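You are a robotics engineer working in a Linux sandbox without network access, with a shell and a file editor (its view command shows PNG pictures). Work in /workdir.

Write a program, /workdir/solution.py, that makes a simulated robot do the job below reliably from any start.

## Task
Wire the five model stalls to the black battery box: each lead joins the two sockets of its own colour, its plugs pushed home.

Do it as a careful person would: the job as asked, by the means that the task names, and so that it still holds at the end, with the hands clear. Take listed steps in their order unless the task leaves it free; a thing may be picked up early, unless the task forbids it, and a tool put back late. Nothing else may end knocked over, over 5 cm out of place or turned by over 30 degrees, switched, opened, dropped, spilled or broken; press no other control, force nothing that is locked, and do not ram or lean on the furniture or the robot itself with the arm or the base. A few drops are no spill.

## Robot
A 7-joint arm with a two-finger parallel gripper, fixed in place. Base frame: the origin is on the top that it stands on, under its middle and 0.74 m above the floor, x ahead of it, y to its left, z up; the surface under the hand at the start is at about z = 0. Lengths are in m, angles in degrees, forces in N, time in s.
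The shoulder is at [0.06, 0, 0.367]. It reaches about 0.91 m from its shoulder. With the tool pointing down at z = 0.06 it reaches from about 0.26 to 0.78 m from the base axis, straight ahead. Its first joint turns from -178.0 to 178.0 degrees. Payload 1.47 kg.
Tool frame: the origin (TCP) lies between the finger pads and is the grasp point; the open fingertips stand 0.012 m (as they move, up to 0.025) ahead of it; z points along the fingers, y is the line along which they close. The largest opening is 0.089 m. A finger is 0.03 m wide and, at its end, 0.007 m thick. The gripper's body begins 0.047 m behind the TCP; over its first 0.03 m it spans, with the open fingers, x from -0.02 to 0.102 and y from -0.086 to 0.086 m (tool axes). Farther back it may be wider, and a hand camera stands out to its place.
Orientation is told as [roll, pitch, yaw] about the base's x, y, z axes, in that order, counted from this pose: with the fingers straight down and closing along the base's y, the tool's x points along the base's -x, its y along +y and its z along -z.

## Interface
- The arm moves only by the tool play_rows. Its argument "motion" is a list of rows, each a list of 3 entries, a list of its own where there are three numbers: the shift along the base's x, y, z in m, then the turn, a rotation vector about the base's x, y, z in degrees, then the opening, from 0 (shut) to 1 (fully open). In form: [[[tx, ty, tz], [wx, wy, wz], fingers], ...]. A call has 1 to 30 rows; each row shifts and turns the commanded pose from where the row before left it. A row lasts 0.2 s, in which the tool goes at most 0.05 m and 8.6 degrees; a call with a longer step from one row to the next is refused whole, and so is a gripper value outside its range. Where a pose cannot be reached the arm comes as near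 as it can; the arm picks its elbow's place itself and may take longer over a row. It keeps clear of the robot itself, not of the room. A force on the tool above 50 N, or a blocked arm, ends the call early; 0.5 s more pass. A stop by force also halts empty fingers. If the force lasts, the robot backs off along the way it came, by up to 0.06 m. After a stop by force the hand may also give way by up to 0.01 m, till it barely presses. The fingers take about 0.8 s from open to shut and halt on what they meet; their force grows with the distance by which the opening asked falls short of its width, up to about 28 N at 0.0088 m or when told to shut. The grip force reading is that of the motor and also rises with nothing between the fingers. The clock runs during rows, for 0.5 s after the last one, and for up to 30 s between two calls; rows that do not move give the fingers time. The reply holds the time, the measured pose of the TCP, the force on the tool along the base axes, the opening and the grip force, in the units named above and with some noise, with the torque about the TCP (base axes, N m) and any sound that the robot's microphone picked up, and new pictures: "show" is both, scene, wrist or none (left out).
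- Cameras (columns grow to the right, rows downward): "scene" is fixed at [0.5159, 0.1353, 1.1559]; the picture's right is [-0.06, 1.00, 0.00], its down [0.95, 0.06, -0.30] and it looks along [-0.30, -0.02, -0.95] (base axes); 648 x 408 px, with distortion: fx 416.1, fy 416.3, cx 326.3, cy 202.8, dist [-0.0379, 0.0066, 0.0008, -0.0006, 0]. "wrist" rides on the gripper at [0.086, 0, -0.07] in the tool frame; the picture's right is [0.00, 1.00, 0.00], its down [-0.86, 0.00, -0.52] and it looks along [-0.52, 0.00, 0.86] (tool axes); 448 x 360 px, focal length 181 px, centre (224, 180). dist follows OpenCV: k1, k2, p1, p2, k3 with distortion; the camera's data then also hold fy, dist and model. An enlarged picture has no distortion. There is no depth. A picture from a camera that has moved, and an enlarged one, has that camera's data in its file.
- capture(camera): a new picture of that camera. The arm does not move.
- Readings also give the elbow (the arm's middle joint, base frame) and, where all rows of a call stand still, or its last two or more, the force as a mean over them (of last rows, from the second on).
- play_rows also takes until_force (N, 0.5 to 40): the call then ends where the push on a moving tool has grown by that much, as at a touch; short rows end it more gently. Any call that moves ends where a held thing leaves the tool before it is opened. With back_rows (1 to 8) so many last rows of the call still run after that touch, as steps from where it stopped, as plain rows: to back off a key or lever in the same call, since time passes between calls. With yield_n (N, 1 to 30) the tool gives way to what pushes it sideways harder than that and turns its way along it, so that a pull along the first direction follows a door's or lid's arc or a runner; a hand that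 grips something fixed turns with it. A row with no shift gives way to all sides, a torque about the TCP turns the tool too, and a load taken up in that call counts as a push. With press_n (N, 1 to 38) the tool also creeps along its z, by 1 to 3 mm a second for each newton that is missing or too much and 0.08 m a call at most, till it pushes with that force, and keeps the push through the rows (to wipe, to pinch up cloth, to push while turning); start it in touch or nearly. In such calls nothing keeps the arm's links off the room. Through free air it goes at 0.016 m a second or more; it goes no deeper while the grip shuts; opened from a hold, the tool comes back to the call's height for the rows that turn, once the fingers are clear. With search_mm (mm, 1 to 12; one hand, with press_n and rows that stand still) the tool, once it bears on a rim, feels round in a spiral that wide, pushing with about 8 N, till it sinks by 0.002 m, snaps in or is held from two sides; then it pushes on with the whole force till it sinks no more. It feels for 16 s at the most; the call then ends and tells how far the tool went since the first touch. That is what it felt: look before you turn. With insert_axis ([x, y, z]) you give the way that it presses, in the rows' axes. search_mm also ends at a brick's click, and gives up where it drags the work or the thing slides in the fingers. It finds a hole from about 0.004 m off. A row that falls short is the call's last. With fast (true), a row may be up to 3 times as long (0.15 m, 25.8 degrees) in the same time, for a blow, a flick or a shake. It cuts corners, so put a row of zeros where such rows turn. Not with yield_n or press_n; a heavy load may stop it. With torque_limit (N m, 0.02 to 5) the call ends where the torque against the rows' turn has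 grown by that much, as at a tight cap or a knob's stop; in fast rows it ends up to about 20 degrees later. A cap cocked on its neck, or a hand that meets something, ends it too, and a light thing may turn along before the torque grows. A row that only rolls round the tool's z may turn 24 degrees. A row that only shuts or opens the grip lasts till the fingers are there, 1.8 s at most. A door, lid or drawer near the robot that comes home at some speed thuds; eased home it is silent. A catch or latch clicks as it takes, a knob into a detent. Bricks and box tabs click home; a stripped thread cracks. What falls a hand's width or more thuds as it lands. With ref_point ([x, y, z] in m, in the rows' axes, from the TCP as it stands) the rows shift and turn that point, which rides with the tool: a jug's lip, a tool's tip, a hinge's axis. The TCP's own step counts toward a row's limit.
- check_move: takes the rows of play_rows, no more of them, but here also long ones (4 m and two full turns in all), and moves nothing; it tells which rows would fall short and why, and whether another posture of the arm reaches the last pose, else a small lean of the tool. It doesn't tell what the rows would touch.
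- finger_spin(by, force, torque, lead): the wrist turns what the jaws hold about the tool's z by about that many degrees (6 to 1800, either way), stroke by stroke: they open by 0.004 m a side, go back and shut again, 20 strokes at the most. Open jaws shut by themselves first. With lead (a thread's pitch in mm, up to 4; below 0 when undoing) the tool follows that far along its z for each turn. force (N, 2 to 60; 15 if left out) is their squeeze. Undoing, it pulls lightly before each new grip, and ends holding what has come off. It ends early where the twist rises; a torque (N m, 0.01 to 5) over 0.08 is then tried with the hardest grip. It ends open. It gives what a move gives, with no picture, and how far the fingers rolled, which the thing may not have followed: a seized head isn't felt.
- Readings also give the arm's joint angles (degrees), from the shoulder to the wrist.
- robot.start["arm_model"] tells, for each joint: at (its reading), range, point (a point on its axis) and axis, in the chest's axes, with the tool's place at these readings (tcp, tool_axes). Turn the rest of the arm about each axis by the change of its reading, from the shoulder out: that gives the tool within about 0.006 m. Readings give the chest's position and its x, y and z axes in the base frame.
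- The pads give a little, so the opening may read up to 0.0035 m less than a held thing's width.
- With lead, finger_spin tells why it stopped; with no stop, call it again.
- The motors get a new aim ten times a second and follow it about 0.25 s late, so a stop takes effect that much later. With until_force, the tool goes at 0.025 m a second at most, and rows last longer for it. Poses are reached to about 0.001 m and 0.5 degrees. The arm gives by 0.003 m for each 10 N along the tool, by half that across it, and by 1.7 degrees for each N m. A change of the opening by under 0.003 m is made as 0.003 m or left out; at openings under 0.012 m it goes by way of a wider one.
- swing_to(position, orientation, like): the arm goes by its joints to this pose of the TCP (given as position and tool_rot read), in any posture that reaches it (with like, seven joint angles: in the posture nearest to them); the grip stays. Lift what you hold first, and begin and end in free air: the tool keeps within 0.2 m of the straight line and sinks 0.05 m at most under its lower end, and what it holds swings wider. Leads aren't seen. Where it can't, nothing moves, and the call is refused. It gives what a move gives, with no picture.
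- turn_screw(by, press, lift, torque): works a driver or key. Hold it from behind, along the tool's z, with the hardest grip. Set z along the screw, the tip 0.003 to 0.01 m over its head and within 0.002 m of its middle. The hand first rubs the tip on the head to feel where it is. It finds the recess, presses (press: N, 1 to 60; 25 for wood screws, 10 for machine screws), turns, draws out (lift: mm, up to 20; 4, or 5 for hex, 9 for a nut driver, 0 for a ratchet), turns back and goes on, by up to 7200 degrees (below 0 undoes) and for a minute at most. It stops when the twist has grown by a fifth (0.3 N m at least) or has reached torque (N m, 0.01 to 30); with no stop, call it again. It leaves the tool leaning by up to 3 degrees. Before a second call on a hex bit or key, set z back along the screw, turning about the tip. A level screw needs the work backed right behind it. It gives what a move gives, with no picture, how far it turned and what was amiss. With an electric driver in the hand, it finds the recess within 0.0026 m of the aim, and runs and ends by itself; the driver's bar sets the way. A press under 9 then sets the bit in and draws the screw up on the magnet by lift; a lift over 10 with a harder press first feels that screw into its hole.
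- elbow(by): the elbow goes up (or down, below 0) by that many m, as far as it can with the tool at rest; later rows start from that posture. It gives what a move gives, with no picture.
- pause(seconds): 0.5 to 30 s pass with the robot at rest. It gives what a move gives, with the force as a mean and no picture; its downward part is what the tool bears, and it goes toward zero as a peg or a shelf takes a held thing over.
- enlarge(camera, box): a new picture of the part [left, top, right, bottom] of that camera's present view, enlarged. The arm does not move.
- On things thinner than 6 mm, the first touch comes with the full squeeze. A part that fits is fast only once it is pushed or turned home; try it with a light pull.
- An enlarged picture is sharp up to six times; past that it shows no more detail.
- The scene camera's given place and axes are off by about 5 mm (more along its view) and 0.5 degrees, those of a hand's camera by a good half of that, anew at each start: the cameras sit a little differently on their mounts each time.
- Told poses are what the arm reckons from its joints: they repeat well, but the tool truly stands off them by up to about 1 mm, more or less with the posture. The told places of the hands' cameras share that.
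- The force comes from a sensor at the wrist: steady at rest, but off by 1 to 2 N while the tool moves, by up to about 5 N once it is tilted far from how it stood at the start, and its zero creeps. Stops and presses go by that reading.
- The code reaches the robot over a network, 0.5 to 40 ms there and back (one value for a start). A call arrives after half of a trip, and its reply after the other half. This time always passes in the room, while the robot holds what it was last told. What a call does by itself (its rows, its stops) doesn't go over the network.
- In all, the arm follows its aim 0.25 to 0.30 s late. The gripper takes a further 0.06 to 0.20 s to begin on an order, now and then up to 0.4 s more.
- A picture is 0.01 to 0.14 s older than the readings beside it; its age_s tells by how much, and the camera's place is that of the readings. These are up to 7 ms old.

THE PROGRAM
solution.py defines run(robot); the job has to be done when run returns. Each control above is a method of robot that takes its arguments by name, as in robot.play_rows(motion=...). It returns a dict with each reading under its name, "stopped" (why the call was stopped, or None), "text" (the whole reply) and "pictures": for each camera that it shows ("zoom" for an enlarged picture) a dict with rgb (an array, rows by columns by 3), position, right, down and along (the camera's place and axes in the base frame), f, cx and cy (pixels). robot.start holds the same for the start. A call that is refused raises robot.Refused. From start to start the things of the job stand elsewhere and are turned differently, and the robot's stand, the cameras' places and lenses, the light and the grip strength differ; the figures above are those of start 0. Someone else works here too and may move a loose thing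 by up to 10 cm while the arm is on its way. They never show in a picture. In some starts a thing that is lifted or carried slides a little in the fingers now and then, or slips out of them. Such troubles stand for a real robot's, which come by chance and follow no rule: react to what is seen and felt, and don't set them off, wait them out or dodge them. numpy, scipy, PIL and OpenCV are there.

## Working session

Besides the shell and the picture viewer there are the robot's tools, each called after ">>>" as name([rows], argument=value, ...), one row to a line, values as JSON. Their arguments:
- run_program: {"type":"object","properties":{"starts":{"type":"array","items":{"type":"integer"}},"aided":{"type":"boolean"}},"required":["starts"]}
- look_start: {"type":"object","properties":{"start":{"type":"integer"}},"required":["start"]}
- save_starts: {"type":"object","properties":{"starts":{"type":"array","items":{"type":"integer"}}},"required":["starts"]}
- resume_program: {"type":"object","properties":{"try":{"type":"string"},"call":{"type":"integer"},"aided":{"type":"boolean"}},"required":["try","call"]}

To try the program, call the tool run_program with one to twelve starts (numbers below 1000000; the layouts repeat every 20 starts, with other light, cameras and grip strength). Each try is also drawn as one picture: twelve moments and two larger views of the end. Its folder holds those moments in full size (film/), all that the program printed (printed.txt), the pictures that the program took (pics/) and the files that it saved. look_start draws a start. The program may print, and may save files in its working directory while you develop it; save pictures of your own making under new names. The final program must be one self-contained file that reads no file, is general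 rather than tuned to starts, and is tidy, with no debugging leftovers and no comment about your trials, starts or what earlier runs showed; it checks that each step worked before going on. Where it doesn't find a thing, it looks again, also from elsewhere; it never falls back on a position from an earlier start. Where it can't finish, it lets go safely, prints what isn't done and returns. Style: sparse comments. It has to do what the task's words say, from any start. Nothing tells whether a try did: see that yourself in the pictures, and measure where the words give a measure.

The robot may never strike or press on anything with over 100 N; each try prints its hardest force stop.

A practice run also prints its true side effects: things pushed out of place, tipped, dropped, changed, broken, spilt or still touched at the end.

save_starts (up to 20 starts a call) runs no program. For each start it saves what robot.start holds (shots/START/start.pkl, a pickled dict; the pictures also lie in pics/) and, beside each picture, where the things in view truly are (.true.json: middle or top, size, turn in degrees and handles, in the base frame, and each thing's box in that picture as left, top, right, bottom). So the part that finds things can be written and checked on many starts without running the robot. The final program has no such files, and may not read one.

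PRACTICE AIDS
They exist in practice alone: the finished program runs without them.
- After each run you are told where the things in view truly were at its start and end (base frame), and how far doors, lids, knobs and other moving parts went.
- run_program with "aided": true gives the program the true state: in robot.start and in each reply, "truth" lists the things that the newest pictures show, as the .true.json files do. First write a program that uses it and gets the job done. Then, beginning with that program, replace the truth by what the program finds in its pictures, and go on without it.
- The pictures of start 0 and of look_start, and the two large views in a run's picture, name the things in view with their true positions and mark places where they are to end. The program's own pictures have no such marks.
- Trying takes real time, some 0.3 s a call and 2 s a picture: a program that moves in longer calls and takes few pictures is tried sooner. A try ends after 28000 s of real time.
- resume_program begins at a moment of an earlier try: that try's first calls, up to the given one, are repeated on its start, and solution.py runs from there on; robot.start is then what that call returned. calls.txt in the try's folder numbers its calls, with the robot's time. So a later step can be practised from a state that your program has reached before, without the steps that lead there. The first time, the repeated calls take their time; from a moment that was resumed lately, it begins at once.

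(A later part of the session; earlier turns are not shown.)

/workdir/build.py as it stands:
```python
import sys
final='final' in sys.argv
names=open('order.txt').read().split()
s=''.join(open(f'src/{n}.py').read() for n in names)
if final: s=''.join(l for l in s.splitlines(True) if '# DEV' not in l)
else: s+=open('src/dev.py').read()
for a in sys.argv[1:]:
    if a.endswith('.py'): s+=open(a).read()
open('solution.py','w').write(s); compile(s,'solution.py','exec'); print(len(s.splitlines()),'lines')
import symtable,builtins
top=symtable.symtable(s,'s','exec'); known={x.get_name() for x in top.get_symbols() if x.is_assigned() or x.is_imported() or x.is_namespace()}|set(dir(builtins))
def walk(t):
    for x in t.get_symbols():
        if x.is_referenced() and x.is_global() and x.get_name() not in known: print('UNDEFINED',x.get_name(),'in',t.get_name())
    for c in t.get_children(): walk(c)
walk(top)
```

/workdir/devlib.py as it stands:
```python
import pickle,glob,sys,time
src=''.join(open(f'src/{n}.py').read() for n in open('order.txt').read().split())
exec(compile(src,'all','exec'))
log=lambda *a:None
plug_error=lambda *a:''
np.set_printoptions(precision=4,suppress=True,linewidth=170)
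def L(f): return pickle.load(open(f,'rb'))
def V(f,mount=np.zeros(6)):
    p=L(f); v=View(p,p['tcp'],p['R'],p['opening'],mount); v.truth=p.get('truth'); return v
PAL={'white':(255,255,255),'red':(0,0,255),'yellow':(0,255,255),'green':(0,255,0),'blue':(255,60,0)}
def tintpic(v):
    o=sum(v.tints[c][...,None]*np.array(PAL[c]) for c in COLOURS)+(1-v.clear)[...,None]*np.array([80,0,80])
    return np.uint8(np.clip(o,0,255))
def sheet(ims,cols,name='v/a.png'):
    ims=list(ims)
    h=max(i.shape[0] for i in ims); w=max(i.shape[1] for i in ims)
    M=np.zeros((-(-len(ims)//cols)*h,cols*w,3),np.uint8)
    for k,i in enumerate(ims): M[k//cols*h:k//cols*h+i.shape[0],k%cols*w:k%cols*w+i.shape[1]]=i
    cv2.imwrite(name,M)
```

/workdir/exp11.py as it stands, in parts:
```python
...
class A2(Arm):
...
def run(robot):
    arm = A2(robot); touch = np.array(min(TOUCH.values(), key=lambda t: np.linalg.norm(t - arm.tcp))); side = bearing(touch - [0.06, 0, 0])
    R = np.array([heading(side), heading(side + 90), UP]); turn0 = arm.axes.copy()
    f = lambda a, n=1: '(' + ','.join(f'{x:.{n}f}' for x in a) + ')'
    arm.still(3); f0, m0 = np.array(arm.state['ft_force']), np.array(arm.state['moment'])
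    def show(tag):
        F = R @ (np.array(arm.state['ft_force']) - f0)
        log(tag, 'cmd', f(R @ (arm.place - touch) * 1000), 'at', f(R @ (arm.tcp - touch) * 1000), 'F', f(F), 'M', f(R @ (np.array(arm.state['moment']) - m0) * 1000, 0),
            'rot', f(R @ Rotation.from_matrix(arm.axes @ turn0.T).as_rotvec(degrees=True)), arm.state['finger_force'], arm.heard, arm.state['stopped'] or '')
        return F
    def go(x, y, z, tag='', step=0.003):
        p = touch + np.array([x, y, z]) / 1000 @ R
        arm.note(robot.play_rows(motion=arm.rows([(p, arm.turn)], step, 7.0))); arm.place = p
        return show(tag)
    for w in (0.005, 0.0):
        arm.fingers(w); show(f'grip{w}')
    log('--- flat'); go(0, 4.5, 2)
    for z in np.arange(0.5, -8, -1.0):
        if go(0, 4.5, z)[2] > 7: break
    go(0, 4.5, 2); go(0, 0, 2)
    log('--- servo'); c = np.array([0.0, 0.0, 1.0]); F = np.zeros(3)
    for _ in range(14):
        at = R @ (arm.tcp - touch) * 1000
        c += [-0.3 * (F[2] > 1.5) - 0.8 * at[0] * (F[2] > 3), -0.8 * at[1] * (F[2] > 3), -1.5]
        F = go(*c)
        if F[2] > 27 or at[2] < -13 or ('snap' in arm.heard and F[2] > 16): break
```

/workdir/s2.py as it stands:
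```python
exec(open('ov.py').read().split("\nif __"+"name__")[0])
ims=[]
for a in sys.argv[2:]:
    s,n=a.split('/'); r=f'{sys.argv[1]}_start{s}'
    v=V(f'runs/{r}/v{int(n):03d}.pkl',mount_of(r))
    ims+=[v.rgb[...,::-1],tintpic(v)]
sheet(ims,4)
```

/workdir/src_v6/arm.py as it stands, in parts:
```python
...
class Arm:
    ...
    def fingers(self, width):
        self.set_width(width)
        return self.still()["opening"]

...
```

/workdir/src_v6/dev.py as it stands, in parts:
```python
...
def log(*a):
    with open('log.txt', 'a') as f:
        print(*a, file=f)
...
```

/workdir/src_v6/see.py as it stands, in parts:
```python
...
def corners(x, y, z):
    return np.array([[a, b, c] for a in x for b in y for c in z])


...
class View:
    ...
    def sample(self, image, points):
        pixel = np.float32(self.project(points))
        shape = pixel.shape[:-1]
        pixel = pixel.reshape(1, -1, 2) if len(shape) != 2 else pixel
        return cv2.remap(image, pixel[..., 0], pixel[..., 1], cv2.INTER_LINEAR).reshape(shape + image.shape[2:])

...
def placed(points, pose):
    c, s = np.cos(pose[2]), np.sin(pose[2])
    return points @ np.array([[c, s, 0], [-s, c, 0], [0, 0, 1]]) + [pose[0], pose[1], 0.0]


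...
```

```bash
cd /workdir && for s in 7 4 15 1 11 13; do echo "#### $s"; python3 lg.py 024_start$s | cut -c1-420; done
```

```text
#### 7
0:white [3, 5] 29.5 at(0.20,0.30,0.020)a30 s-3/0.78  h29 h29P h31 c-4.0 p18:-9.3s p21:-9.2s =>T0.9/0.35T-0
1:white [5] 92.4 at(0.31,0.32,0.020)a90 s0/0.74  h89 h91 PIV-5 h16 h16 h16 c-2.8 c-2.8 c-2.7 c-1.7 c-2.9 c-3.2 p18:-4.8 p25:-15.4s p21:-16.1s =>T-1.1/0.37T0
2:yellow [1, 8] 206.7 at(0.20,-0.17,0.020)a30 s-4/0.92  h29 h30 h29 c-5.6 p18:-10.0s p21:-10.0s =>T0.6/0.47T-0
3:yellow [8] 280.5 at(0.30,-0.18,0.020)a100 s8/0.95  h94 h96[e2,+2] PIV-5 h20 h19 h19 !sweep 42 15 0.6 h19 !sweep 42 12 0.7 h19 !sweep 220 30 0.3 h20 c-3.9 p18:-9.3s p21:-9.5s =>T0.5/0.46T0
4:red [2, 9] 403.9 at(0.20,0.37,0.020)a30 s-4/0.94  h30 h31 h29 !sweep -90 15 -0.6 h28 !sweep 42 30 -0.6 h28 !sweep 220 21 -0.9 h28[e3,-2] c-5.8 p18:-10.4s p21:-10.3s =>T-0.3/0.33T-0
5:red [9] 493.9 at(0.31,0.30,0.020)a90 s0/0.92  h90 h92 PIV-4 h16[e2,-1] h16 h17 c-2.2 c-0.9 c-0.9 c-1.2 c-1.4 c-3.6 p18:-5.6 p25:-11.7 p32:-19.6s p21:-19.8s =>T-11.5/0.23T0
6:green [4, 7] 613.8 at(0.20,-0.21,0.020)a30 s0/0.98  h29 h29 h30 c-2.9 c-2.8 c-1.3 c-2.9 c-1.9 c-3.0 c-2.5 c-1.4 c-3.2 p18:-5.7 p25:-5.7 p32:-8.2 p32:-12.6 =>F0.1/0.42TOUT h30P[e12,+19] h30P[e12,+19] !green plug is not to be made out in fingers
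7:green [4, 7] 748.6 at(0.27,0.33,0.025)a96 s-3/0.68  h93P[e25,+32] h93P[e27,-48] !green plug is not to be made out in fingers
8:green [4, 7] 876.4 at(0.29,0.32,0.020)a30 s-1/0.95 o17 h29 h29 h28 c-2.1 c-2.5 c-0.9 c-2.7 c-2.8 c-3.2 p18:-9.1 p25:-8.9 p32:-10.1 p32:-12.2 =>F0.8/0.38T5 h28P[e8,-8] h20F[e10,+0] h23[e9,+4] c-4.6 p18:-4.7 p25:-4.8 p32:-5.8 p32:-6.7 =>F5.1/0.47TOUT h17[e9,+2] h17[e10,+1] h17[e9,+0] c-5.1 p18:-5.3 p25:-5.5 p32:-6.1 p32:-7.1 =>F5.9/0.34TOUT h11[e9,+2] !green plug did not go home
9:blue [0, 6] 1100.5 at(0.19,0.46,0.020)a30 s-4/0.94  h29 h29 h29P !sweep 152 30 -0.5 h29P !sweep 140 21 -0.6 h29P !sweep 318 30 -0.5 h30[e2,-1] c-4.4 p18:-6.1 p25:-10.5s p21:-10.5s =>T-0.3/0.30T-0
10:blue [6] 1194.5 at(0.32,-0.21,0.020)a100 s1/0.92  h100 h101 PIV-4 h18 h18 h18 c-4.8 p18:-9.5s p21:-11.3s =>T0.9/0.39T0 !gone white 5 !FINAL white3:1 white5:0 red2:-0 red9:0 yellow1:-0 yellow8:0 green4:OUT green7:OUT blue0:-0 blue6:0 cpu 47
#### 4
0:yellow [1, 8] 31.3 at(0.16,-0.19,0.020)a30 s-7/0.72  h29 h30 h31 c-1.5 c-6.0 p18:-10.9s p21:-10.9s =>T-0.3/0.46T-0
1:yellow [8] 102.4 at(0.27,-0.18,0.020)a110 s3/0.93  h110 h111 PIV-2 h15[e2,-0] h14[e2,+1] h15 c-3.1 p18:-6.2 p25:-13.5 =>F-3.7/0.21T5 h8F h8 h9 !sweep -100 30 -0.0 h8 c-0.1 c-3.6 p18:-9.7s p21:-10.0s =>T0.2/0.42T0
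2:white [3, 5] 224.6 at(0.21,0.26,0.020)a30 s-3/0.9  h29 h29P h29 c-4.9 p18:-9.6s p21:-9.7s =>T-0.2/0.38T-0
3:white [5] 292.3 at(0.38,0.28,0.020)a90 s1/0.85  h89 h90 PIV-4 h14 h13 h13 !sweep 146 30 -0.1 h13 c-4.1 p18:-9.5s p21:-9.8s =>T1.3/0.42T0
4:red [2, 9] 403.9 at(0.20,0.34,0.020)a30 s-3/0.95  h30 h30 h30P !sweep -95 15 -1.4 h30P !sweep -108 15 -1.4 h30P !sweep 75 24 -1.2 h30P c-4.1 p18:-8.9 p25:-10.9s p21:-13.0s =>T-1.3/0.33T-0
5:red [9] 503.7 at(0.35,0.27,0.020)a90 s0/0.93  h90 h90P PIV-4 h14 h14 h14 c-4.3 p18:-10.1s p21:-16.4s =>T-1.8/0.34T0
6:green [4, 7] 606.9 at(0.18,-0.31,0.020)a30 s0/0.98  h29 h32 h31 h29 !sweep -75 12 -1.4 h31 c-6.7 p18:-11.1s p21:-11.0s =>T0.4/0.30T1
7:green [7] 688.3 at(0.36,0.29,0.020)a90 s2/0.95  h91 h91 PIV-4 h15 h15 h15 c-5.1 p18:-9.0s p21:-11.2s =>T-2.4/0.39T0
8:blue [0, 6] 786.3 at(0.20,0.42,0.020)a30 s-6/0.96  h30 h30 h29 c-1.5 c-1.6 c-1.5 c-1.7 c-1.2 c-1.5 c-6.5 p18:-11.1s p21:-12.8s =>T-0.8/0.40T1
9:blue [6] 878.1 !blue plug lies out of fingers' reach
10:blue [6] 882.6 !blue plug lies out of fingers' reach
11:blue [6] 886.9 !blue plug lies out of fingers' reach !FINAL white3:-0 white5:0 red2:-0 red9:0 yellow1:-0 yellow8:1 green4:1 green7:0 blue0:1 blue6:OUT cpu 39
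12:blue [6] 897.9 !blue plug lies out of fingers' reach
13:blue [6] 903.9 !blue plug lies out of fingers' reach
14:blue [6] 910.8 !blue plug lies out of fingers' reach !FINAL white3:-0 white5:0 red2:-0 red9:0 yellow1:-0 yellow8:1 green4:1 green7:0 blue0:1 blue6:OUT cpu 44
15:blue [6] 925.4 !blue plug lies out of fingers' reach
16:blue [6] 932.1 !blue plug lies out of fingers' reach
17:blue [6] 939.2 !blue plug lies out of fingers' reach !FINAL white3:-0 white5:0 red2:-0 red9:0 yellow1:-0 yellow8:1 green4:1 green7:0 blue0:1 blue6:OUT cpu 50
#### 15
0:yellow [1, 8] 29.6 at(0.24,-0.25,0.020)a30 s-5/0.95  h29 h29 h28 c-3.0 c-4.3 p18:-5.7 p25:-10.5s p21:-10.6s =>T0.0/0.44T-0
1:yellow [8] 93.7 at(0.34,-0.32,0.020)a90 s4/0.91  h91F[e2,+2] h91 PIV-5 h16 h16 h15 !sweep 55 15 0.9 h15 !sweep 48 12 0.4 h15 !sweep 232 30 0.2 h16 c-3.0 p18:-7.5s p21:-9.6s =>T0.9/0.44T0
2:white [3, 5] 210.5 at(0.21,0.26,0.020)a30 s-4/0.95  h29 h29 h29P c-0.1 c-3.5 p18:-10.1s p21:-10.1s =>T0.5/0.44T-0
3:white [5] 280.9 at(0.30,0.28,0.020)a90 s2/0.89  h90 h92[e3,+2] PIV-5 h16 h16 h16 c-2.1 c-2.2 c-2.2 c-3.2 p18:-5.1 p25:-6.8 p32:-10.8 p32:-20.7 =>F-10.6/0.18TOUT h16P[e20,-27] h16P[e20,-27] !white plug is not to be made out in fingers
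4:white [5] 440.9 at(0.22,0.34,0.035)a84 s10/0.91  h73F[e4,+4] h73[e3,+4] PIV-8 h5F h5 h5 !sweep 146 30 -1.1 h5 c-3.1 p18:-6.4 p25:-13.0s p21:-12.9s =>T0.5/0.39T0
5:red [2, 9] 556.9 at(0.21,0.29,0.020)a30 s-2/0.95  h30 h31 h31P !sweep -110 15 -0.5 h31P !sweep -110 15 -0.5 h31P !sweep 65 30 -0.5 h31P c-6.5 p18:-10.2s p21:-10.2s =>T-0.5/0.38T-0
6:red [9] 651.0 at(0.31,0.22,0.020)a100 s2/0.94  h100 h101 PIV-4 h16 h16 h16 c-3.6 p18:-10.2s p21:-11.2s =>T0.4/0.47T0
7:green [4, 7] 751.1 at(0.23,-0.33,0.020)a30 s-2/0.98  h29 !LOST MODEL h30 h29 c-3.8 p18:-10.0s p21:-10.2s =>T-0.6/0.40T-0
8:green [7] 822.9 at(0.31,0.26,0.020)a90 s2/0.95  h90 h92[e3,+2] PIV-4 h17 h17 h17 c-5.3 p18:-9.4s p21:-9.5s =>T0.1/0.48T0
9:blue [0, 6] 920.6 at(0.21,0.37,0.020)a30 s-3/0.96  h29 h30 h18F[e6,-11] !sweep 109 15 -2.9 h23[e4,-7] c-1.4 c-1.3 c-1.6 c-1.5 c-1.5 c-1.7 c-1.9 c-5.9 p18:-10.6s p21:-10.8s =>T-1.4/0.32T1
10:blue [6] 1020.6 !blue plug lies out of fingers' reach
11:blue [6] 1025.9 !blue plug lies out of fingers' reach
12:blue [6] 1031.5 !blue plug lies out of fingers' reach !FINAL white3:-0 white5:0 red2:-0 red9:0 yellow1:-0 yellow8:0 green4:-0 green7:0 blue0:1 blue6:OUT cpu 44
13:blue [6] 1045.8 !blue plug lies out of fingers' reach
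14:blue [6] 1051.5 !blue plug lies out of fingers' reach
15:blue [6] 1056.9 !blue plug lies out of fingers' reach !FINAL white3:-0 white5:0 red2:-0 red9:0 yellow1:-0 yellow8:0 green4:-0 green7:0 blue0:1 blue6:OUT cpu 46
16:blue [6] 1068.6 !blue plug lies out of fingers' reach
17:blue [6] 1075.0 !blue plug lies out of fingers' reach
18:blue [6] 1080.3 !blue plug lies out of fingers' reach !FINAL white3:-0 white5:0 red2:-0 red9:0 yellow1:-0 yellow8:0 green4:-0 green7:0 blue0:1 blue6:OUT cpu 49
#### 1
0:yellow [1, 8] 31.8 at(0.20,-0.11,0.020)a30 s-5/0.91  h29 h28 h30 c-5.8 p18:-10.4s p21:-10.5s =>T-0.0/0.48T-0
1:yellow [8] 102.7 at(0.30,-0.12,0.020)a100 s8/0.91  h94 h95 PIV-3 h12F h13 h13 c-2.4 c-2.3 c-2.6 c-3.1 p18:-6.1 p25:-8.5 p32:-11.0 p32:-20.9 =>F-15.7/0.20T6 h13P[e16,-12] h13P[e17,-12] !yellow plug is not to be made out in fingers
2:yellow [8] 254.0 at(0.35,-0.10,0.020)a90 s11/0.96 !there is no room round yellow plug
3:yellow [8] 278.2 at(0.35,-0.10,0.020)a90 s10/0.95 !there is no room round yellow plug
4:white [3, 5] 305.2 at(0.21,0.36,0.020)a30 s-4/0.88  h29 h29 h29P c-4.8 p18:-10.1s p21:-10.2s =>T0.1/0.42T-0
5:white [5] 370.8 at(0.29,0.41,0.020)a90 s2/0.84  h89 h93[e2,+1] PIV-5 h16 h17 h16[e3,+1] c-2.2 c-2.6 c0.1 c-0.2 c-2.6 c-2.8 c0.2 c-3.2 p18:-4.8 p25:-8.8s p21:-8.8s =>T1.9/0.38T1
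6:red [2, 9] 501.2 at(0.21,0.39,0.020)a30 s-3/0.93  h30 h29 h27 c-1.3 c-4.4 p18:-10.9s p21:-10.9s =>T-0.6/0.43T-0
7:red [9] 578.3 at(0.28,0.32,0.020)a90 s1/0.92  h91 h92 PIV-6 h11 h11 h12 c-6.1 p18:-10.1s p21:-10.5s =>T0.1/0.45T0
8:green [4, 7] 680.8 at(0.19,-0.19,0.020)a30 s-1/0.98  h30 !LOST MODEL h31[e3,-4] h32 h33 h33 h33P !sweep 162 30 -0.9 h33P !sweep 160 30 -0.8 h33P c-5.8 p18:-10.6s p21:-10.7s =>T-0.5/0.42T-0
9:green [7] 799.2 at(0.32,0.48,0.020)a90 s12/0.96  h78P[e3,-5] h84F PIV-6 h14 h13 h14 !sweep -65 30 -0.5 h14 !sweep -72 30 -0.9 h15 !sweep 111 30 -1.0 h14 c-5.4 p18:-10.0s p21:-10.7s =>T0.1/0.49T1
10:blue [0, 6] 927.1 at(0.21,0.47,0.020)a30 s-4/0.94  h29 h28 h28P !sweep -125 30 -0.8 h28P c-3.5 p18:-10.6s p21:-10.6s =>T-0.9/0.39T-0
11:blue [6] 1008.2 at(0.29,-0.12,0.020)a110 s0/0.91  h110 h111 PIV-4 h16 h16 h16P !sweep 51 21 0.2 h17 !sweep 48 18 -0.5 h17P !sweep 228 30 -0.4 h17P c-4.0 p18:-8.4 p25:-11.6s p21:-17.8s =>T-4.0/0.27T0 !FINAL white3:-0 white5:1 red2:-0 red9:0 yellow1:-0 yellow8:OUT green4:-0 green7:1 blue0:-0 blue6:0 cpu 46
12:yellow [8] 1140.4 !yellow plug lies out of fingers' reach
13:yellow [8] 1146.9 !yellow plug lies out of fingers' reach
14:yellow [8] 1154.2 !yellow plug lies out of fingers' reach !FINAL white3:-0 white5:1 red2:-0 red9:0 yellow1:-0 yellow8:OUT green4:-0 green7:1 blue0:-0 blue6:0 cpu 53
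15:yellow [8] 1170.2 !yellow plug lies out of fingers' reach
16:yellow [8] 1177.0 !yellow plug lies out of fingers' reach
17:yellow [8] 1184.0 !yellow plug lies out of fingers' reach !FINAL white3:-0 white5:1 red2:-0 red9:0 yellow1:-0 yellow8:OUT green4:-0 green7:1 blue0:-0 blue6:0 cpu 59
#### 11
0:yellow [1, 8] 31.7 at(0.18,-0.16,0.020)a30 s-4/0.96  h29 h34[e3,-3] h35[e2,-2] h35 c-5.1 p18:-6.9 p25:-11.1s p21:-11.0s =>T-0.2/0.44T-0
1:yellow [8] 110.0 at(0.29,-0.17,0.020)a90 s5/0.95  h86 h89 PIV-5 h16 h15 h15 c-1.3 c-1.4 c0.2 c-1.8 c0.0 c-2.6 c-0.5 c-1.1 c-3.7 p18:-5.9 p25:-11.5s p21:-19.0s =>T-10.3/0.26T0
2:white [3, 5] 239.5 at(0.16,0.31,0.020)a30 s-2/0.91  h29 h37F h37P h37P[e3,+5] c-3.7 p18:-8.3s p21:-8.3s =>T0.4/0.45T-0
3:white [5] 320.2 at(0.29,0.34,0.020)a90 s2/0.89  h89 h95[e2,+1] PIV-6 h15 h15 h16 c-5.3 p18:-9.4s p21:-9.4s =>T0.4/0.41T0
4:red [2, 9] 429.4 at(0.16,0.39,0.020)a30 s-3/0.95  h30 h31[e3,-3] h31[e3,-3] c-1.4 c-4.6 p18:-11.0s p21:-11.1s =>T-0.9/0.38T-0
5:red [9] 506.5 at(0.28,0.31,0.020)a90 s1/0.94  h91 h93 PIV-4 h13 h13 h13 c-1.4 c-1.9 c-1.7 c-1.8 c-0.8 c-2.0 c-2.6 c-1.0 c-2.7 c-0.8 c-2.9 c-1.5 =>F9.3/0.56T9 h16 h16 h16 c-3.1 p18:-4.6 p25:-10.2s p21:-14.3s =>T0.2/0.46T0
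6:green [4, 7] 673.1 at(0.17,-0.20,0.020)a30 s0/0.98  h29 h33[e2,-1] h33 h33P c-5.1 p18:-10.1s p21:-10.1s =>T-0.6/0.35T-0
7:green [7] 755.5 at(0.26,0.35,0.020)a90 s2/0.94  h90 h95 PIV-4 h17 h17 h18 !sweep 69 30 -0.5 h18 c-4.8 p18:-9.7s p21:-10.5s =>T0.1/0.48T0
8:blue [0, 6] 863.5 at(0.16,0.47,0.020)a30 s-3/0.95  h30 h29 h29P !sweep 140 21 0.7 h29P !blue plug is not to be made out in fingers
9:blue [0, 6] 962.8 at(0.30,-0.14,0.030)a36 #631HARD #632HARD !hand was stopped over blue plug
10:blue [0, 6] 986.0 at(0.29,-0.13,0.020)a110 s5/0.66 !there is no room round blue plug !FINAL white3:-0 white5:0 red2:-0 red9:0 yellow1:1 yellow8:1 green4:-0 green7:0 blue0:OUT blue6:OUT cpu 42
11:blue [0, 6] 1018.9 at(0.29,-0.13,0.020)a110 s5/0.66  h105P[e20,-5] !LOST MODEL h105P[e20,-5] !blue plug is not to be made out in fingers
12:blue [0, 6] 1150.7 at(0.30,-0.13,0.020)a100 s3/0.9  h101 !LOST MODEL h108F PIV-4 h26 h27 !hand was stopped over socket !FINAL white3:-0 white5:0 red2:-0 red9:0 yellow1:1 yellow8:1 green4:-0 green7:0 blue0:OUT blue6:OUT cpu 51
#### 13
0:red [2, 9] 47.1 !red plug lies out of fingers' reach
1:red [2, 9] 54.0 !red plug lies out of fingers' reach
2:red [2, 9] 60.2 !red plug lies out of fingers' reach
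3:white [3, 5] 66.4 !white plug lies out of fingers' reach
4:white [3, 5] 74.1 !no loose white plug is to be seen
5:white [3, 5] 122.2 !white plug lies out of fingers' reach
6:yellow [1, 8] 128.4 at(0.21,0.30,0.020)a30 s7/0.75  h30[e7,-7] h31[e102,-89] h35[e60,-86] !arm finds no way with yellow plug
7:yellow [1, 8] 210.3 at(0.21,-0.17,0.020)a30 s-7/0.9  h30 h29 h28 c-4.1 p18:-10.2s p21:-10.1s =>T0.0/0.39T-0
8:yellow [8] 319.3 at(0.35,-0.22,0.020)a90 s3/0.93 o9 !fingers missed yellow plug
9:yellow [8] 350.1 at(0.35,-0.22,0.020)a100 s4/0.9  h100 h101 PIV-2 h25F h26 h26 c-3.6 p18:-8.9s p21:-9.2s =>T0.8/0.51T0
10:green [4, 7] 448.3 at(0.21,-0.25,0.020)a30 s-3/0.95  h29 h31 h32 !sweep 13 30 -0.9 h33 !sweep -82 30 -0.3 h33P !sweep 65 30 -0.8 h33P !green plug is not to be made out in fingers
11:green [4, 7] 566.0 at(0.28,0.30,0.024)a30 s11/0.88  h29 h28 h29 c-2.3 c-2.1 c-2.4 c-0.1 c-2.5 c-3.5 p18:-4.9 p25:-10.0s p21:-9.7s =>T0.4/0.36T1
12:green [7] 699.4 at(0.28,0.31,0.020)a90 s1/0.93  h90 h91 PIV-6 h14 h14 h14 c-5.5 p18:-9.8s p21:-10.0s =>T0.7/0.46T0
13:blue [0, 6] 801.4 at(0.21,0.42,0.020)a30 s-2/0.93  h30 h29 h28 c-3.5 p18:-10.8s p21:-10.8s =>T-1.5/0.39T-0
14:blue [6] 870.3 !blue plug lies out of fingers' reach
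15:blue [6] 875.8 !blue plug lies out of fingers' reach
16:blue [6] 880.3 !blue plug lies out of fingers' reach !FINAL white3:OUT white5:OUT red2:OUT red9:OUT yellow1:-0 yellow8:0 green4:1 green7:0 blue0:-0 blue6:OUT cpu 42
17:white [3, 5] 894.3 !no loose white plug is to be seen
18:white [3, 5] 951.0 !white plug lies out of fingers' reach
19:white [3, 5] 957.5 !no loose white plug is to be seen
20:red [2, 9] 1001.6 at(0.21,0.34,0.020)a30 s-1/0.92  h30 h31 h28[e2,-2] c-3.0 c-0.7 c-3.7 p18:-9.2s p21:-10.7s =>T-0.6/0.38T1
21:red [9] 1081.1 at(0.30,0.27,0.020)a100 s1/0.9  h100 h102 PIV-8 h19 h19 h19 c-4.3 p18:-9.3s p21:-9.6s =>T1.5/0.48T0
22:blue [6] 1188.2 !blue plug lies out of fingers' reach
23:blue [6] 1195.2 !blue plug lies out of fingers' reach
24:blue [6] 1201.4 !blue plug lies out of fingers' reach !FINAL white3:OUT white5:OUT red2:1 red9:0 yellow1:-0 yellow8:0 green4:1 green7:0 blue0:-0 blue6:OUT cpu 55
25:blue [6] 1212.7 !blue plug lies out of fingers' reach
26:blue [6] 1219.4 !blue plug lies out of fingers' reach
27:blue [6] 1224.2 !blue plug lies out of fingers' reach
28:white [3, 5] 1228.9 !no loose white plug is to be seen !FINAL white3:OUT white5:OUT red2:1 red9:0 yellow1:-0 yellow8:0 green4:1 green7:0 blue0:-0 blue6:OUT cpu 61
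```

View /workdir/runs/024_start4/film.png

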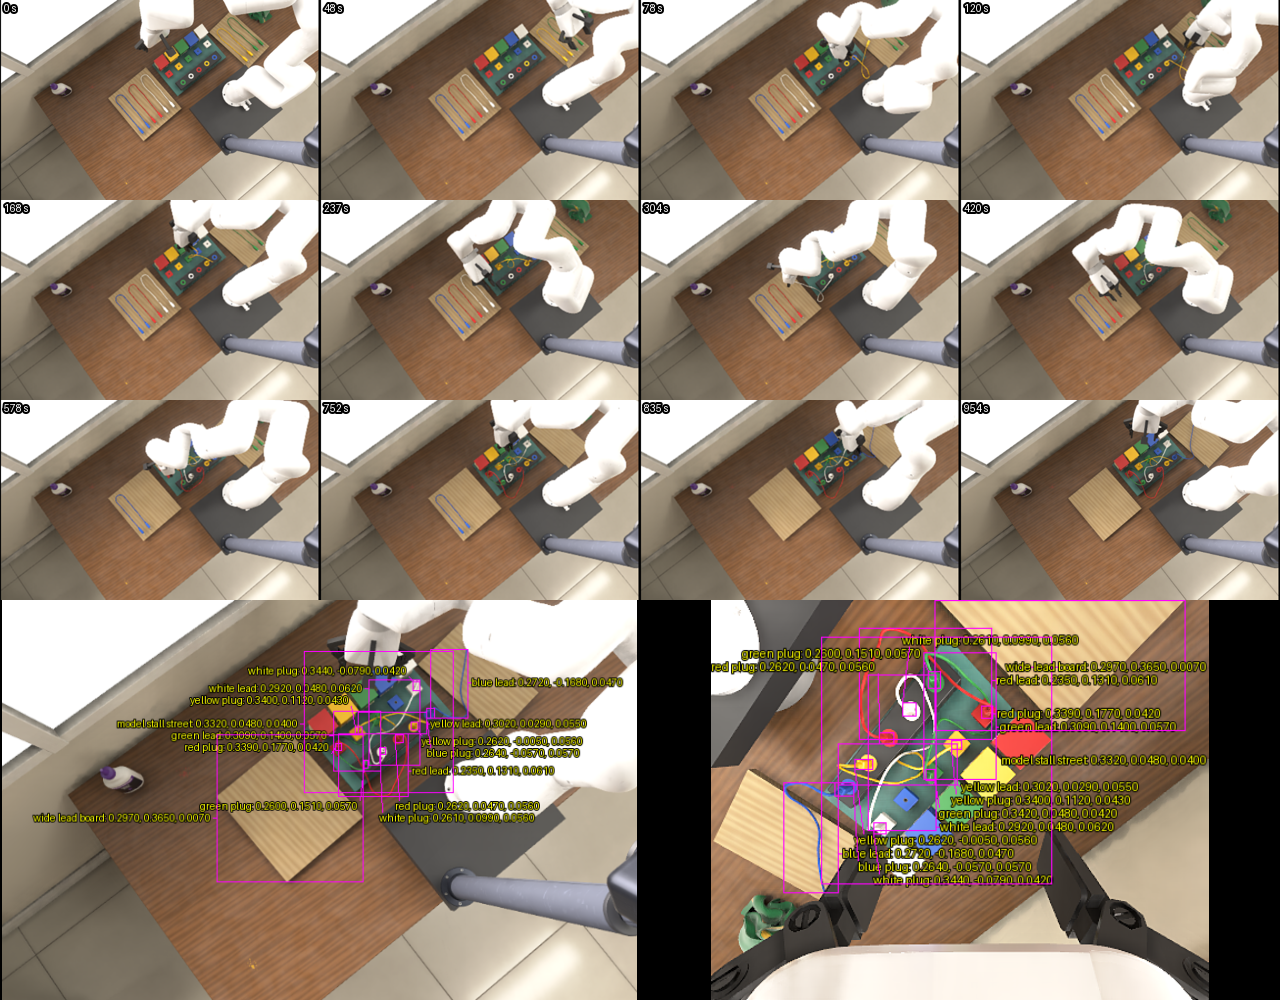

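```bash
cd /workdir && cat > g1.py <<'E'
import re,glob
for r in sorted(glob.glob('runs/024_*')):
    for b in open(r+'/log.txt').read().split('=====')[1:]:
        if 'PIVOT' not in b: continue
        seq=[];tag=''
        for l in b.splitlines():
            if l.startswith('PIVOT'): seq.append('PIV')
            if l.startswith('contact') and 'C' not in seq: seq.append('C')
            if l.startswith('DEPTH'): break
            m=re.search(r'\] (0\.\d+) \[.*\] g (\S+)',l)
            if m and float(m.group(1))<0.018:
                s=(round(float(m.group(1))*1000,1),round(float(m.group(2))))
                if not seq or isinstance(seq[-1],str) or abs(seq[-1][1]-s[1])>2 or abs(seq[-1][0]-s[0])>.35: seq.append(s)
        print(r[9:],b.split()[0],' '.join(x if isinstance(x,str) else f'{x[0]}/{x[1]}' for x in seq))
E
python3 g1.py
```

```text
start1 yellow 12.0/18 PIV 12.0/16 12.0/28 C 12.0/28
start1 white 12.0/18 12.0/15 PIV 12.0/15 12.0/28 C 12.0/28
start1 red 12.0/17 PIV 12.0/18 C 12.0/17
start1 green 12.0/17 PIV 12.0/16 C 12.0/17
start1 blue 12.0/17 PIV 12.0/17 C 12.0/18
start11 yellow 12.1/18 PIV 12.1/17 C 12.1/17
start11 white 12.1/16 PIV 12.1/16 12.1/28 C 12.1/28
start11 red 12.1/16 PIV 12.1/16 12.1/28 C 12.1/28
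start11 green 12.1/17 PIV 12.1/17 C 12.1/17
start11 blue 12.3/15 PIV 12.1/14 12.1/28
start13 yellow 11.9/16 PIV 11.9/16 11.9/28 C 11.9/28
start13 green 11.9/18 11.9/15 PIV 11.9/15 11.9/28 C 11.9/28
start13 red 11.9/18 PIV 11.9/18 C 11.9/17
start15 yellow 12.0/17 PIV 12.0/17 C 12.0/17
start15 white 12.0/18 PIV 12.0/15 12.0/28 C 12.0/28 12.4/28 12.0/28
start15 white 12.0/17 PIV 12.0/16 12.0/28 C 12.0/28
start15 red 12.0/17 PIV 12.0/17 C 12.0/17
start15 green 12.0/17 PIV 12.0/15 12.0/28 C 12.0/28
start4 yellow 12.0/17 PIV 12.0/17 C 12.0/17 12.5/18
start4 white 12.0/17 PIV 12.0/18 C 12.0/18
start4 red 12.0/17 PIV 12.0/17 C 12.0/17
start4 green 12.0/18 PIV 12.0/18 C 12.0/17
start7 white 12.0/17 PIV 12.0/17 C 12.0/17
start7 yellow 12.0/16 PIV 12.0/17 12.0/28 C 12.0/28
start7 red 12.0/17 PIV 12.0/17 C 12.0/17 12.4/17 12.0/17 12.4/18 12.0/17
start7 blue 12.0/17 PIV 12.0/17 C 12.0/17
```

```bash
cd /workdir && python3 - <<'E'
s=open('exp11.py').read()
i=s.index("    for w in (0.005, 0.0):")
s=s[:i]+'''    def pic(tag):
        p=robot.enlarge(camera='wrist',box=[156,170,292,280])['pictures']['zoom']; cv2.imwrite(tag+'.png',p['rgb'][...,::-1])
    go(0,0,2); c = np.array([0.0, 0.0, 1.0]); F = np.zeros(3)
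    def down(limit):
        nonlocal c, F
        for _ in range(14):
            at = R @ (arm.tcp - touch) * 1000
            c += [-0.3 * (F[2] > 1.5) - 0.5 * at[0] * (F[2] > 3)+0.3*F[0], -0.5 * at[1] * (F[2] > 3)+0.3*F[1], -1.5]
            F = go(*c)
            if F[2] > limit or at[2] < -13 or ('snap' in arm.heard and F[2] > 16): break
    down(12); pic('a')
    log('--- relieve')
    for _ in range(8):
        c += [0.3, 0, 1.0]; F = go(*c)
        if F[2] < 1.0: break
    pic('b')
    arm.fingers(0.015); show('open %.4f' % arm.opening); pic('c')
    arm.fingers(0.0); F = show('shut %.4f' % arm.opening); pic('d')
    down(27); pic('e')
'''
open('exp12.py','w').write(s)
E
python3 build.py exp12.py
```

```text
1654 lines
```

>>> resume_program(try="024_start11", call=138, aided=true)

```text
start 11: the program ran to its end; ended at 207 s after 28 calls; force stops 0; side effects: yellow lead a is still touched; yellow lead is still touched; picture: runs/029_start11/film.png
truly, at the start (base frame, m): red lead middle [0.281, 0.415, 0.016]; red plug middle [0.159, 0.436, 0.02], turned -90.0 degrees; red plug middle [0.159, 0.394, 0.02], turned -90.0 degrees; yellow lead middle [0.3, -0.144, 0.016]; yellow plug middle [0.18, -0.116, 0.02], turned -93.0 degrees; yellow plug middle [0.178, -0.158, 0.02], turned -93.0 degrees; green lead middle [0.295, -0.228, 0.016]; green plug middle [0.175, -0.2, 0.02], turned -93.0 degrees; green plug middle [0.173, -0.242, 0.02], turned -93.0 degrees; blue lead middle [0.281, 0.495, 0.016]; blue plug middle [0.159, 0.516, 0.02], turned -90.0 degrees; blue plug middle [0.159, 0.474, 0.02], turned -90.0 degrees; white lead middle [0.281, 0.335, 0.016]; white plug middle [0.159, 0.356, 0.02], turned -90.0 degrees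; white plug middle [0.159, 0.314, 0.02], turned -90.0 degrees; model stall street middle [0.25, 0.094, 0.04], turned -93.0 degrees
truly, at the end (base frame, m): red lead middle [0.281, 0.415, 0.016]; red plug middle [0.159, 0.436, 0.02], turned -90.0 degrees; red plug middle [0.159, 0.394, 0.02], turned -90.0 degrees; yellow lead middle [0.238, 0.039, 0.056]; yellow plug middle [0.263, 0.156, 0.043], turned 147.0 degrees; yellow plug middle [0.177, 0.046, 0.056], turned 138.0 degrees; green lead middle [0.295, -0.228, 0.016]; blue lead middle [0.281, 0.495, 0.016]; blue plug middle [0.159, 0.516, 0.02], turned -90.0 degrees; blue plug middle [0.159, 0.474, 0.02], turned -90.0 degrees; white lead middle [0.281, 0.335, 0.016]; white plug middle [0.159, 0.356, 0.02], turned -90.0 degrees; white plug middle [0.159, 0.314, 0.02], turned -90.0 degrees; model stall street middle [0.25, 0.094, 0.04], turned -93.0 degrees; wide lead board middle [0.255, 0.415, 0.007], turned -90.0 degrees; narrow lead board middle [0.272, -0.185, 0.007], turned -93.0 degrees
```

```bash
cd /workdir && cut -c1-140 runs/029_start11/log.txt; python3 -c "
exec(open('devlib.py').read())
sheet([cv2.imread(f'runs/029_start11/{t}.png') for t in 'abcde'],3)"
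```

```text
 cmd (0.0,0.0,2.0) at (-0.2,0.0,1.9) F (-0.1,-0.1,0.0) M (16,-12,0) rot (-0.0,0.1,-0.0) 16.6  
 cmd (0.0,0.0,-0.5) at (-0.4,0.1,-0.1) F (-1.2,-0.4,2.8) M (4,22,10) rot (-0.1,0.2,0.0) 16.8  
 cmd (-0.6,-0.1,-2.0) at (-0.2,0.0,-0.9) F (-1.2,-0.3,4.6) M (-12,34,10) rot (-0.1,0.2,0.0) 16.9  
 cmd (-1.2,-0.2,-3.5) at (-0.3,-0.1,-1.8) F (-1.2,0.7,6.9) M (70,9,20) rot (0.1,0.0,0.1) 17.0  
 cmd (-1.7,0.0,-5.0) at (-0.7,0.1,-2.9) F (-1.0,-0.9,8.6) M (-6,-8,0) rot (-0.1,-0.0,0.0) 16.8  
 cmd (-2.0,-0.3,-6.5) at (-0.6,0.2,-3.4) F (-1.6,-1.3,11.1) M (-28,-4,0) rot (-0.1,-0.0,-0.1) 17.7  
 cmd (-2.5,-0.8,-8.0) at (-0.6,-0.1,-3.9) F (-1.8,-0.2,13.7) M (26,18,10) rot (0.0,-0.1,-0.0) 17.2  
--- relieve
 cmd (-2.2,-0.8,-7.0) at (-0.6,-0.1,-3.9) F (-1.3,0.3,11.8) M (28,4,10) rot (0.1,-0.2,0.0) 17.5  
 cmd (-1.9,-0.8,-6.0) at (-0.6,-0.0,-3.9) F (-0.4,0.4,8.4) M (38,-16,0) rot (0.1,-0.2,0.0) 17.0  
 cmd (-1.6,-0.8,-5.0) at (-0.5,-0.1,-3.8) F (-0.8,0.9,5.9) M (60,30,10) rot (0.1,0.0,0.1) 16.9  
 cmd (-1.3,-0.8,-4.0) at (-0.5,-0.1,-3.8) F (-0.2,1.3,2.8) M (88,-17,10) rot (0.1,-0.1,0.1) 16.7  
 cmd (-1.0,-0.8,-3.0) at (-0.5,-0.2,-3.7) F (1.1,2.2,-0.2) M (128,-47,10) rot (0.1,-0.1,0.1) 17.1  
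open 0.0152 cmd (-1.0,-0.8,-3.0) at (-1.2,-0.7,-4.0) F (0.1,-0.1,-0.1) M (-10,20,-10) rot (-0.1,0.3,-0.0) 0.0  
shut 0.0121 cmd (-1.0,-0.8,-3.0) at (-1.1,-0.8,-4.0) F (0.2,-0.3,0.1) M (-2,14,-10) rot (-0.2,0.2,0.0) 27.8  
 cmd (-0.9,-0.8,-4.5) at (-1.1,-0.8,-4.0) F (-0.7,-0.3,3.5) M (-18,26,-10) rot (-0.1,0.3,-0.0) 27.7  
 cmd (-0.9,-0.5,-6.0) at (-1.1,-0.8,-4.0) F (-1.6,-0.6,6.9) M (-2,64,0) rot (-0.1,0.4,0.0) 27.9  
 cmd (-1.1,-0.3,-7.5) at (-1.2,-0.4,-4.3) F (-2.9,-2.7,13.2) M (-120,41,-10) rot (-0.3,0.2,-0.0) 27.1  
 cmd (-1.7,-0.9,-9.0) at (-1.1,-0.8,-4.7) F (-4.2,-1.4,15.5) M (-23,118,0) rot (-0.0,0.1,-0.1) 28.0  
 cmd (-2.7,-1.0,-10.5) at (-1.0,-0.7,-5.2) F (-3.7,-1.5,17.9) M (-30,60,0) rot (0.0,-0.1,-0.1) 28.1  
 cmd (-3.6,-1.1,-12.0) at (-1.2,-0.3,-8.5) F (-0.6,0.3,10.5) M (46,-22,10) rot (0.1,-0.3,0.0) 28.4 snap 
 cmd (-3.5,-0.8,-13.5) at (-1.3,-0.0,-8.9) F (-1.9,0.5,15.7) M (6,8,-10) rot (0.0,-0.3,-0.1) 28.2 snap 
 cmd (-3.7,-0.7,-15.0) at (-0.9,0.2,-9.1) F (-1.5,-1.5,18.1) M (-18,26,0) rot (0.0,-0.3,-0.1) 27.8 snap 
```

View /workdir/v/a.png

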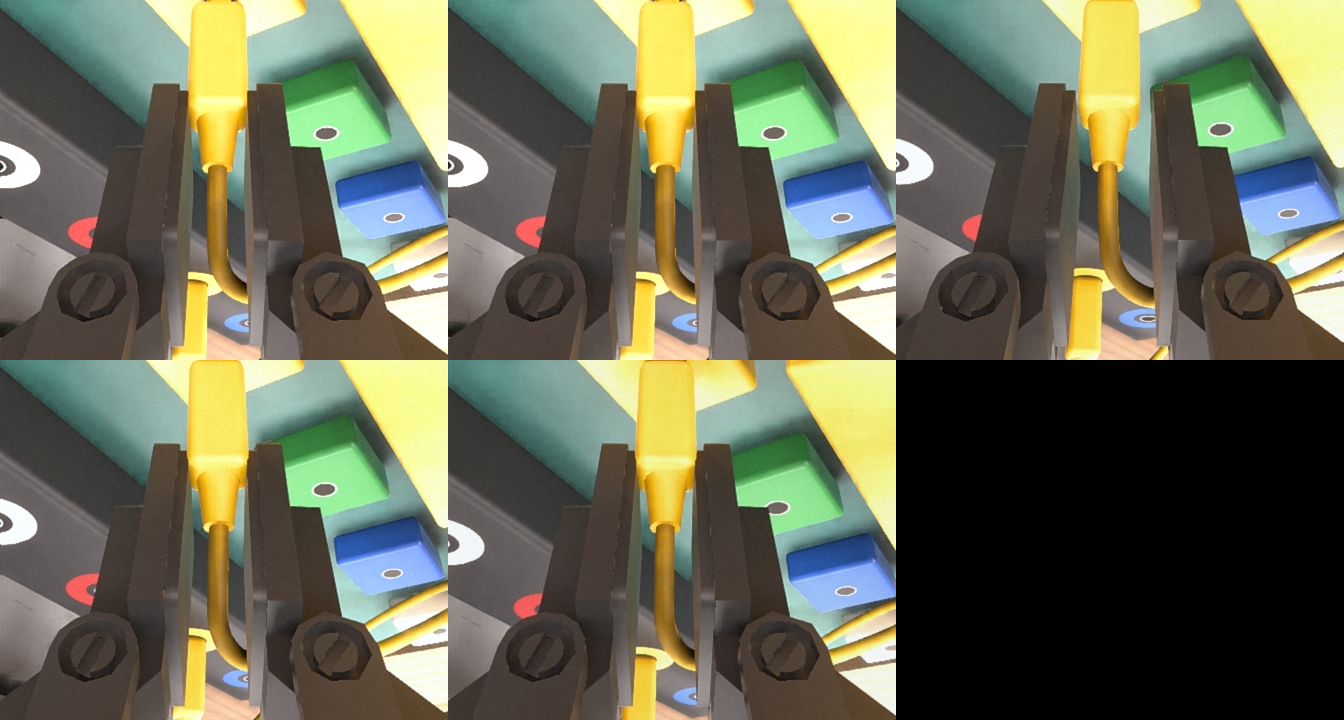

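```bash
cd /workdir; head -30 ov.py; cat > wb1.py <<'E'
exec(open('ov.py').read().split("\nif __"+"name__")[0])
import re
runs=sorted(glob.glob('runs/021_*'))+['runs/024_start11','runs/024_start13','runs/024_start15']
def med(vs,pts):
    out=[]
    for v in vs:
        ok=v.sample(v.clear,pts)>0.9
        if ok.mean()>.5: out.append(np.median(v.sample(np.float32(v.rgb),pts)[ok],0))
    return np.array(out)
f=lambda a:'   -   ' if not len(a) else '%3d %.2f %.2f'%(np.median(a[:,1]),np.median(a[:,0]/a[:,1]),np.median(a[:,2]/a[:,1]))
for r in runs:
    L_=open(r+'/log.txt').read(); m=re.search(r'calibrate \d+ \[(.*?)\]',L_,re.S); x=np.array(m.group(1).split(),float); pose=x[6:]
    vs=[V(f'{r}/v{k:03d}.pkl',x[:6]) for k in range(6)]
    g=lambda xs,ys,z:corners(np.linspace(*xs,6),np.linspace(*ys,6),[z])
    roof=med(vs,placed(g((.055,.09),(-.145,-.11),.077),pose))
    blk=med(vs,placed(g((0,.02),(-.14,-.135),.028),pose))
    box=med(vs,placed(g((-.09,-.085),(-.12,.12),.042),pose))
    base=med(vs,placed(g((-.035,-.015),(-.15,.15),.016),pose))
    plate=med(vs,g((.0,.12),(.09,.2),.1))
    body=np.array([np.median(v.rgb[335:355,150:300].reshape(-1,3),0) for v in vs[:4]])
    T=[t for t in vs[0].truth+vs[1].truth+vs[2].truth if t['name']=='white plug']
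    wp=med(vs,np.array([t['centre'] for t in T])) if T else []
    print(r[9:].ljust(8),'roof',f(roof),'| box',f(box),'| base',f(base),'| plate',f(plate),'| body',f(body),'| plug',f(wp), '| roofG',roof[:,1].astype(int))
E
python3 wb1.py
```

```text
exec(open('devlib.py').read())
import re
def mount_of(r):
    l=[x for x in open(f'runs/{r}/log.txt') if x.startswith('calibrate')][0]
    return np.array([float(x) for x in re.search(r'\[(.*?)\]',l).group(1).split()])[:6]
def tplugs(v,c=None):
    out=[]
    for t in v.truth or []:
        if t['name'].endswith(' plug') and (c is None or t['name'].startswith(c)):
            tilt=np.radians(t['tilt']); ax=-np.cos(tilt)*UP+np.sin(tilt)*heading(t['yaw']-90.)
            out.append(Plug(np.array(t['centre'])+.001*ax,ax,1))
    return out
def draw(im,v,p,col,k=1):
    for part in (BODY,RELIEF):
        px=(v.project(p.centre+part@plug_frame(p.axis))+.5)*k-.5
        cv2.polylines(im,[cv2.convexHull(np.int32(np.clip(px,-3000,3000)*16))],True,col,1,cv2.LINE_AA,4)
if __name__=='__main__':
    r=sys.argv[1]; ims=[]
    for n in sys.argv[2:]:
        v=V(f'runs/{r}/v{int(n):03d}.pkl',mount_of(r))
        for im in (v.rgb[...,::-1],tintpic(v)):
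            im=cv2.resize(im[70:290,114:334],None,fx=2,fy=2,interpolation=cv2.INTER_CUBIC); v2=V(f'runs/{r}/v{int(n):03d}.pkl',mount_of(r)); v2.centre=v2.centre-[114,70]
            for p in tplugs(v): draw(im,v2,p,(255,0,255),2)
            ims.append(im)
    sheet(ims,4)
start0   roof 254 1.00 1.00 | box  86 1.11 0.98 | base 131 0.74 0.92 | plate  73 1.12 1.00 | body 247 1.03 0.98 | plug 244 1.03 0.97 | roofG [254 254 254]
start1   roof 232 1.00 0.99 | box  67 1.01 1.00 | base 130 0.68 0.93 | plate  71 1.01 1.01 | body 212 1.03 0.95 | plug 235 1.00 0.98 | roofG [236 251 227 223]
start10  roof 220 1.00 1.00 | box  70 1.03 1.00 | base 118 0.68 0.93 | plate  60 1.04 1.01 | body 213 1.01 0.99 | plug 214 1.02 0.98 | roofG [226 219 212 220]
start12  roof 223 1.02 0.97 | box  50 1.08 0.99 | base 119 0.72 0.93 | plate  63 1.08 0.99 | body 218 1.04 0.99 | plug 219 1.03 1.00 | roofG [211 223 225]
start19  roof 254 1.00 1.00 | box  79 1.03 0.98 | base 137 0.71 0.92 | plate  66 1.04 0.99 | body 250 1.01 0.99 | plug 233 1.03 0.95 | roofG [254 248 254]
start3   roof 254 1.00 1.00 | box  86 1.00 1.01 | base 147 0.68 0.94 | plate  76 1.00 1.02 | body 236 0.99 0.99 | plug 245 0.98 0.99 | roofG [231 254 254 254]
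start4   roof 254 1.00 1.00 | box  90 1.03 0.98 | base 146 0.71 0.93 | plate  76 1.05 1.00 | body 236 1.02 0.99 | plug 254 1.00 0.99 | roofG [253 254 254]
start5   roof 246 1.01 0.97 | box  82 1.07 0.96 | base 140 0.73 0.91 | plate  67 1.08 0.98 | body 232 1.02 0.97 | plug 232 1.03 0.95 | roofG [240 245 255 248]
start6   roof 244 0.99 0.98 | box  83 1.05 0.98 | base 139 0.71 0.93 | plate  71 1.05 1.01 | body 251 1.00 0.99 | plug 254 0.99 1.00 | roofG [244 243 254 240]
start7   roof 254 1.00 0.99 | box  77 1.03 0.96 | base 133 0.71 0.91 | plate  77 1.04 0.97 | body 252 1.01 0.98 | plug 254 1.00 0.99 | roofG [254 254 245]
start8   roof 254 0.99 1.00 | box  86 0.99 1.03 | base 145 0.68 0.97 | plate  71 1.00 1.05 | body 245 1.00 1.00 | plug 248 1.00 0.99 | roofG [254 243 254 254]
start9   roof 254 1.00 1.00 | box  87 1.05 0.94 | base 147 0.70 0.89 | plate  73 1.06 0.96 | body 255 1.00 0.97 | plug 244 1.02 0.95 | roofG [254 249 254]
start11  roof 254 1.00 0.98 | box  66 1.04 1.00 | base 125 0.71 0.94 | plate  71 1.06 1.02 | body 240 1.01 0.99 | plug 250 1.00 1.00 | roofG [254 235 254]
start13  roof 254 1.00 0.95 | box  81 1.05 0.93 | base 142 0.71 0.87 | plate  75 1.06 0.94 | body 246 1.02 0.92 | plug 252 1.01 0.93 | roofG [253 254 252 254]
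start15  roof 248 0.98 1.02 | box  81 1.01 1.01 | base 136 0.69 0.95 | plate  74 1.03 1.03 | body 209 1.03 0.99 | plug 250 0.98 1.01 | roofG [242 250 248 254 241]
```

```bash
cd /workdir && grep -n -E "plugs|pic|=====" runs/024_start13/log.txt | head -30 | cut -c1-260; python3 s2.py 024 13/6 13/7 13/8 13/9
```

```text
2:  # pic 0
4:  # pic 1
6:  # pic 2
8:  # pic 3
12:  # pic 4
15:  # pic 5
20:  # pic 6
22:  # pic 7
23:plugs white []
24:plugs red [(array([0.208, 0.342, 0.018]), -179, -4, 0.78, 'err[-0.4 -1.7 -2.5]mm 4deg'), (array([0.208, 0.384, 0.017]), 180, -1, 0.78, 'err[-0.2 -1.6 -2.9]mm 1deg')]
25:plugs yellow []
26:plugs green []
27:plugs blue [(array([0.208, 0.465, 0.019]), 180, 1, 0.92, 'err[ 0.1 -1.2 -0.6]mm 1deg'), (array([0.208, 0.423, 0.02 ]), -180, 1, 0.9, 'err[-0.  -1.2 -0.5]mm 1deg')]
30:  # pic 8
32:  # pic 9
33:plugs white []
34:plugs yellow [(array([0.206, 0.303, 0.015]), -176, -14, 0.7, 'err[ -6.7 470.3  -4.8]mm 15deg'), (array([0.207, 0.26 , 0.014]), -167, -28, 0.67, 'err[ -5.6 427.3  -6.1]mm 33deg')]
35:plugs green []
38:  # pic 10
40:  # pic 11
41:plugs white []
42:plugs green [(array([ 0.21 , -0.293,  0.021]), 179, 0, 0.92, 'err[ 0.  -0.3  1.1]mm 1deg'), (array([ 0.212, -0.251,  0.021]), 178, 1, 0.92, 'err[ 0.6 -0.5  1.1]mm 1deg')]
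45:  # pic 12
47:  # pic 13
48:plugs white []
49:===== red [2, 9] 47.1
52:  # pic 14
54:  # pic 15
55:plugs red [(array([0.209, 0.343, 0.017]), -174, 24, 0.61, 'err[ 0.5 -0.9 -2.7]mm 26deg'), (array([0.209, 0.385, 0.017]), -168, 26, 0.59, 'err[ 0.5 -1.2 -2.6]mm 29deg')]
69:  # pic 16
```

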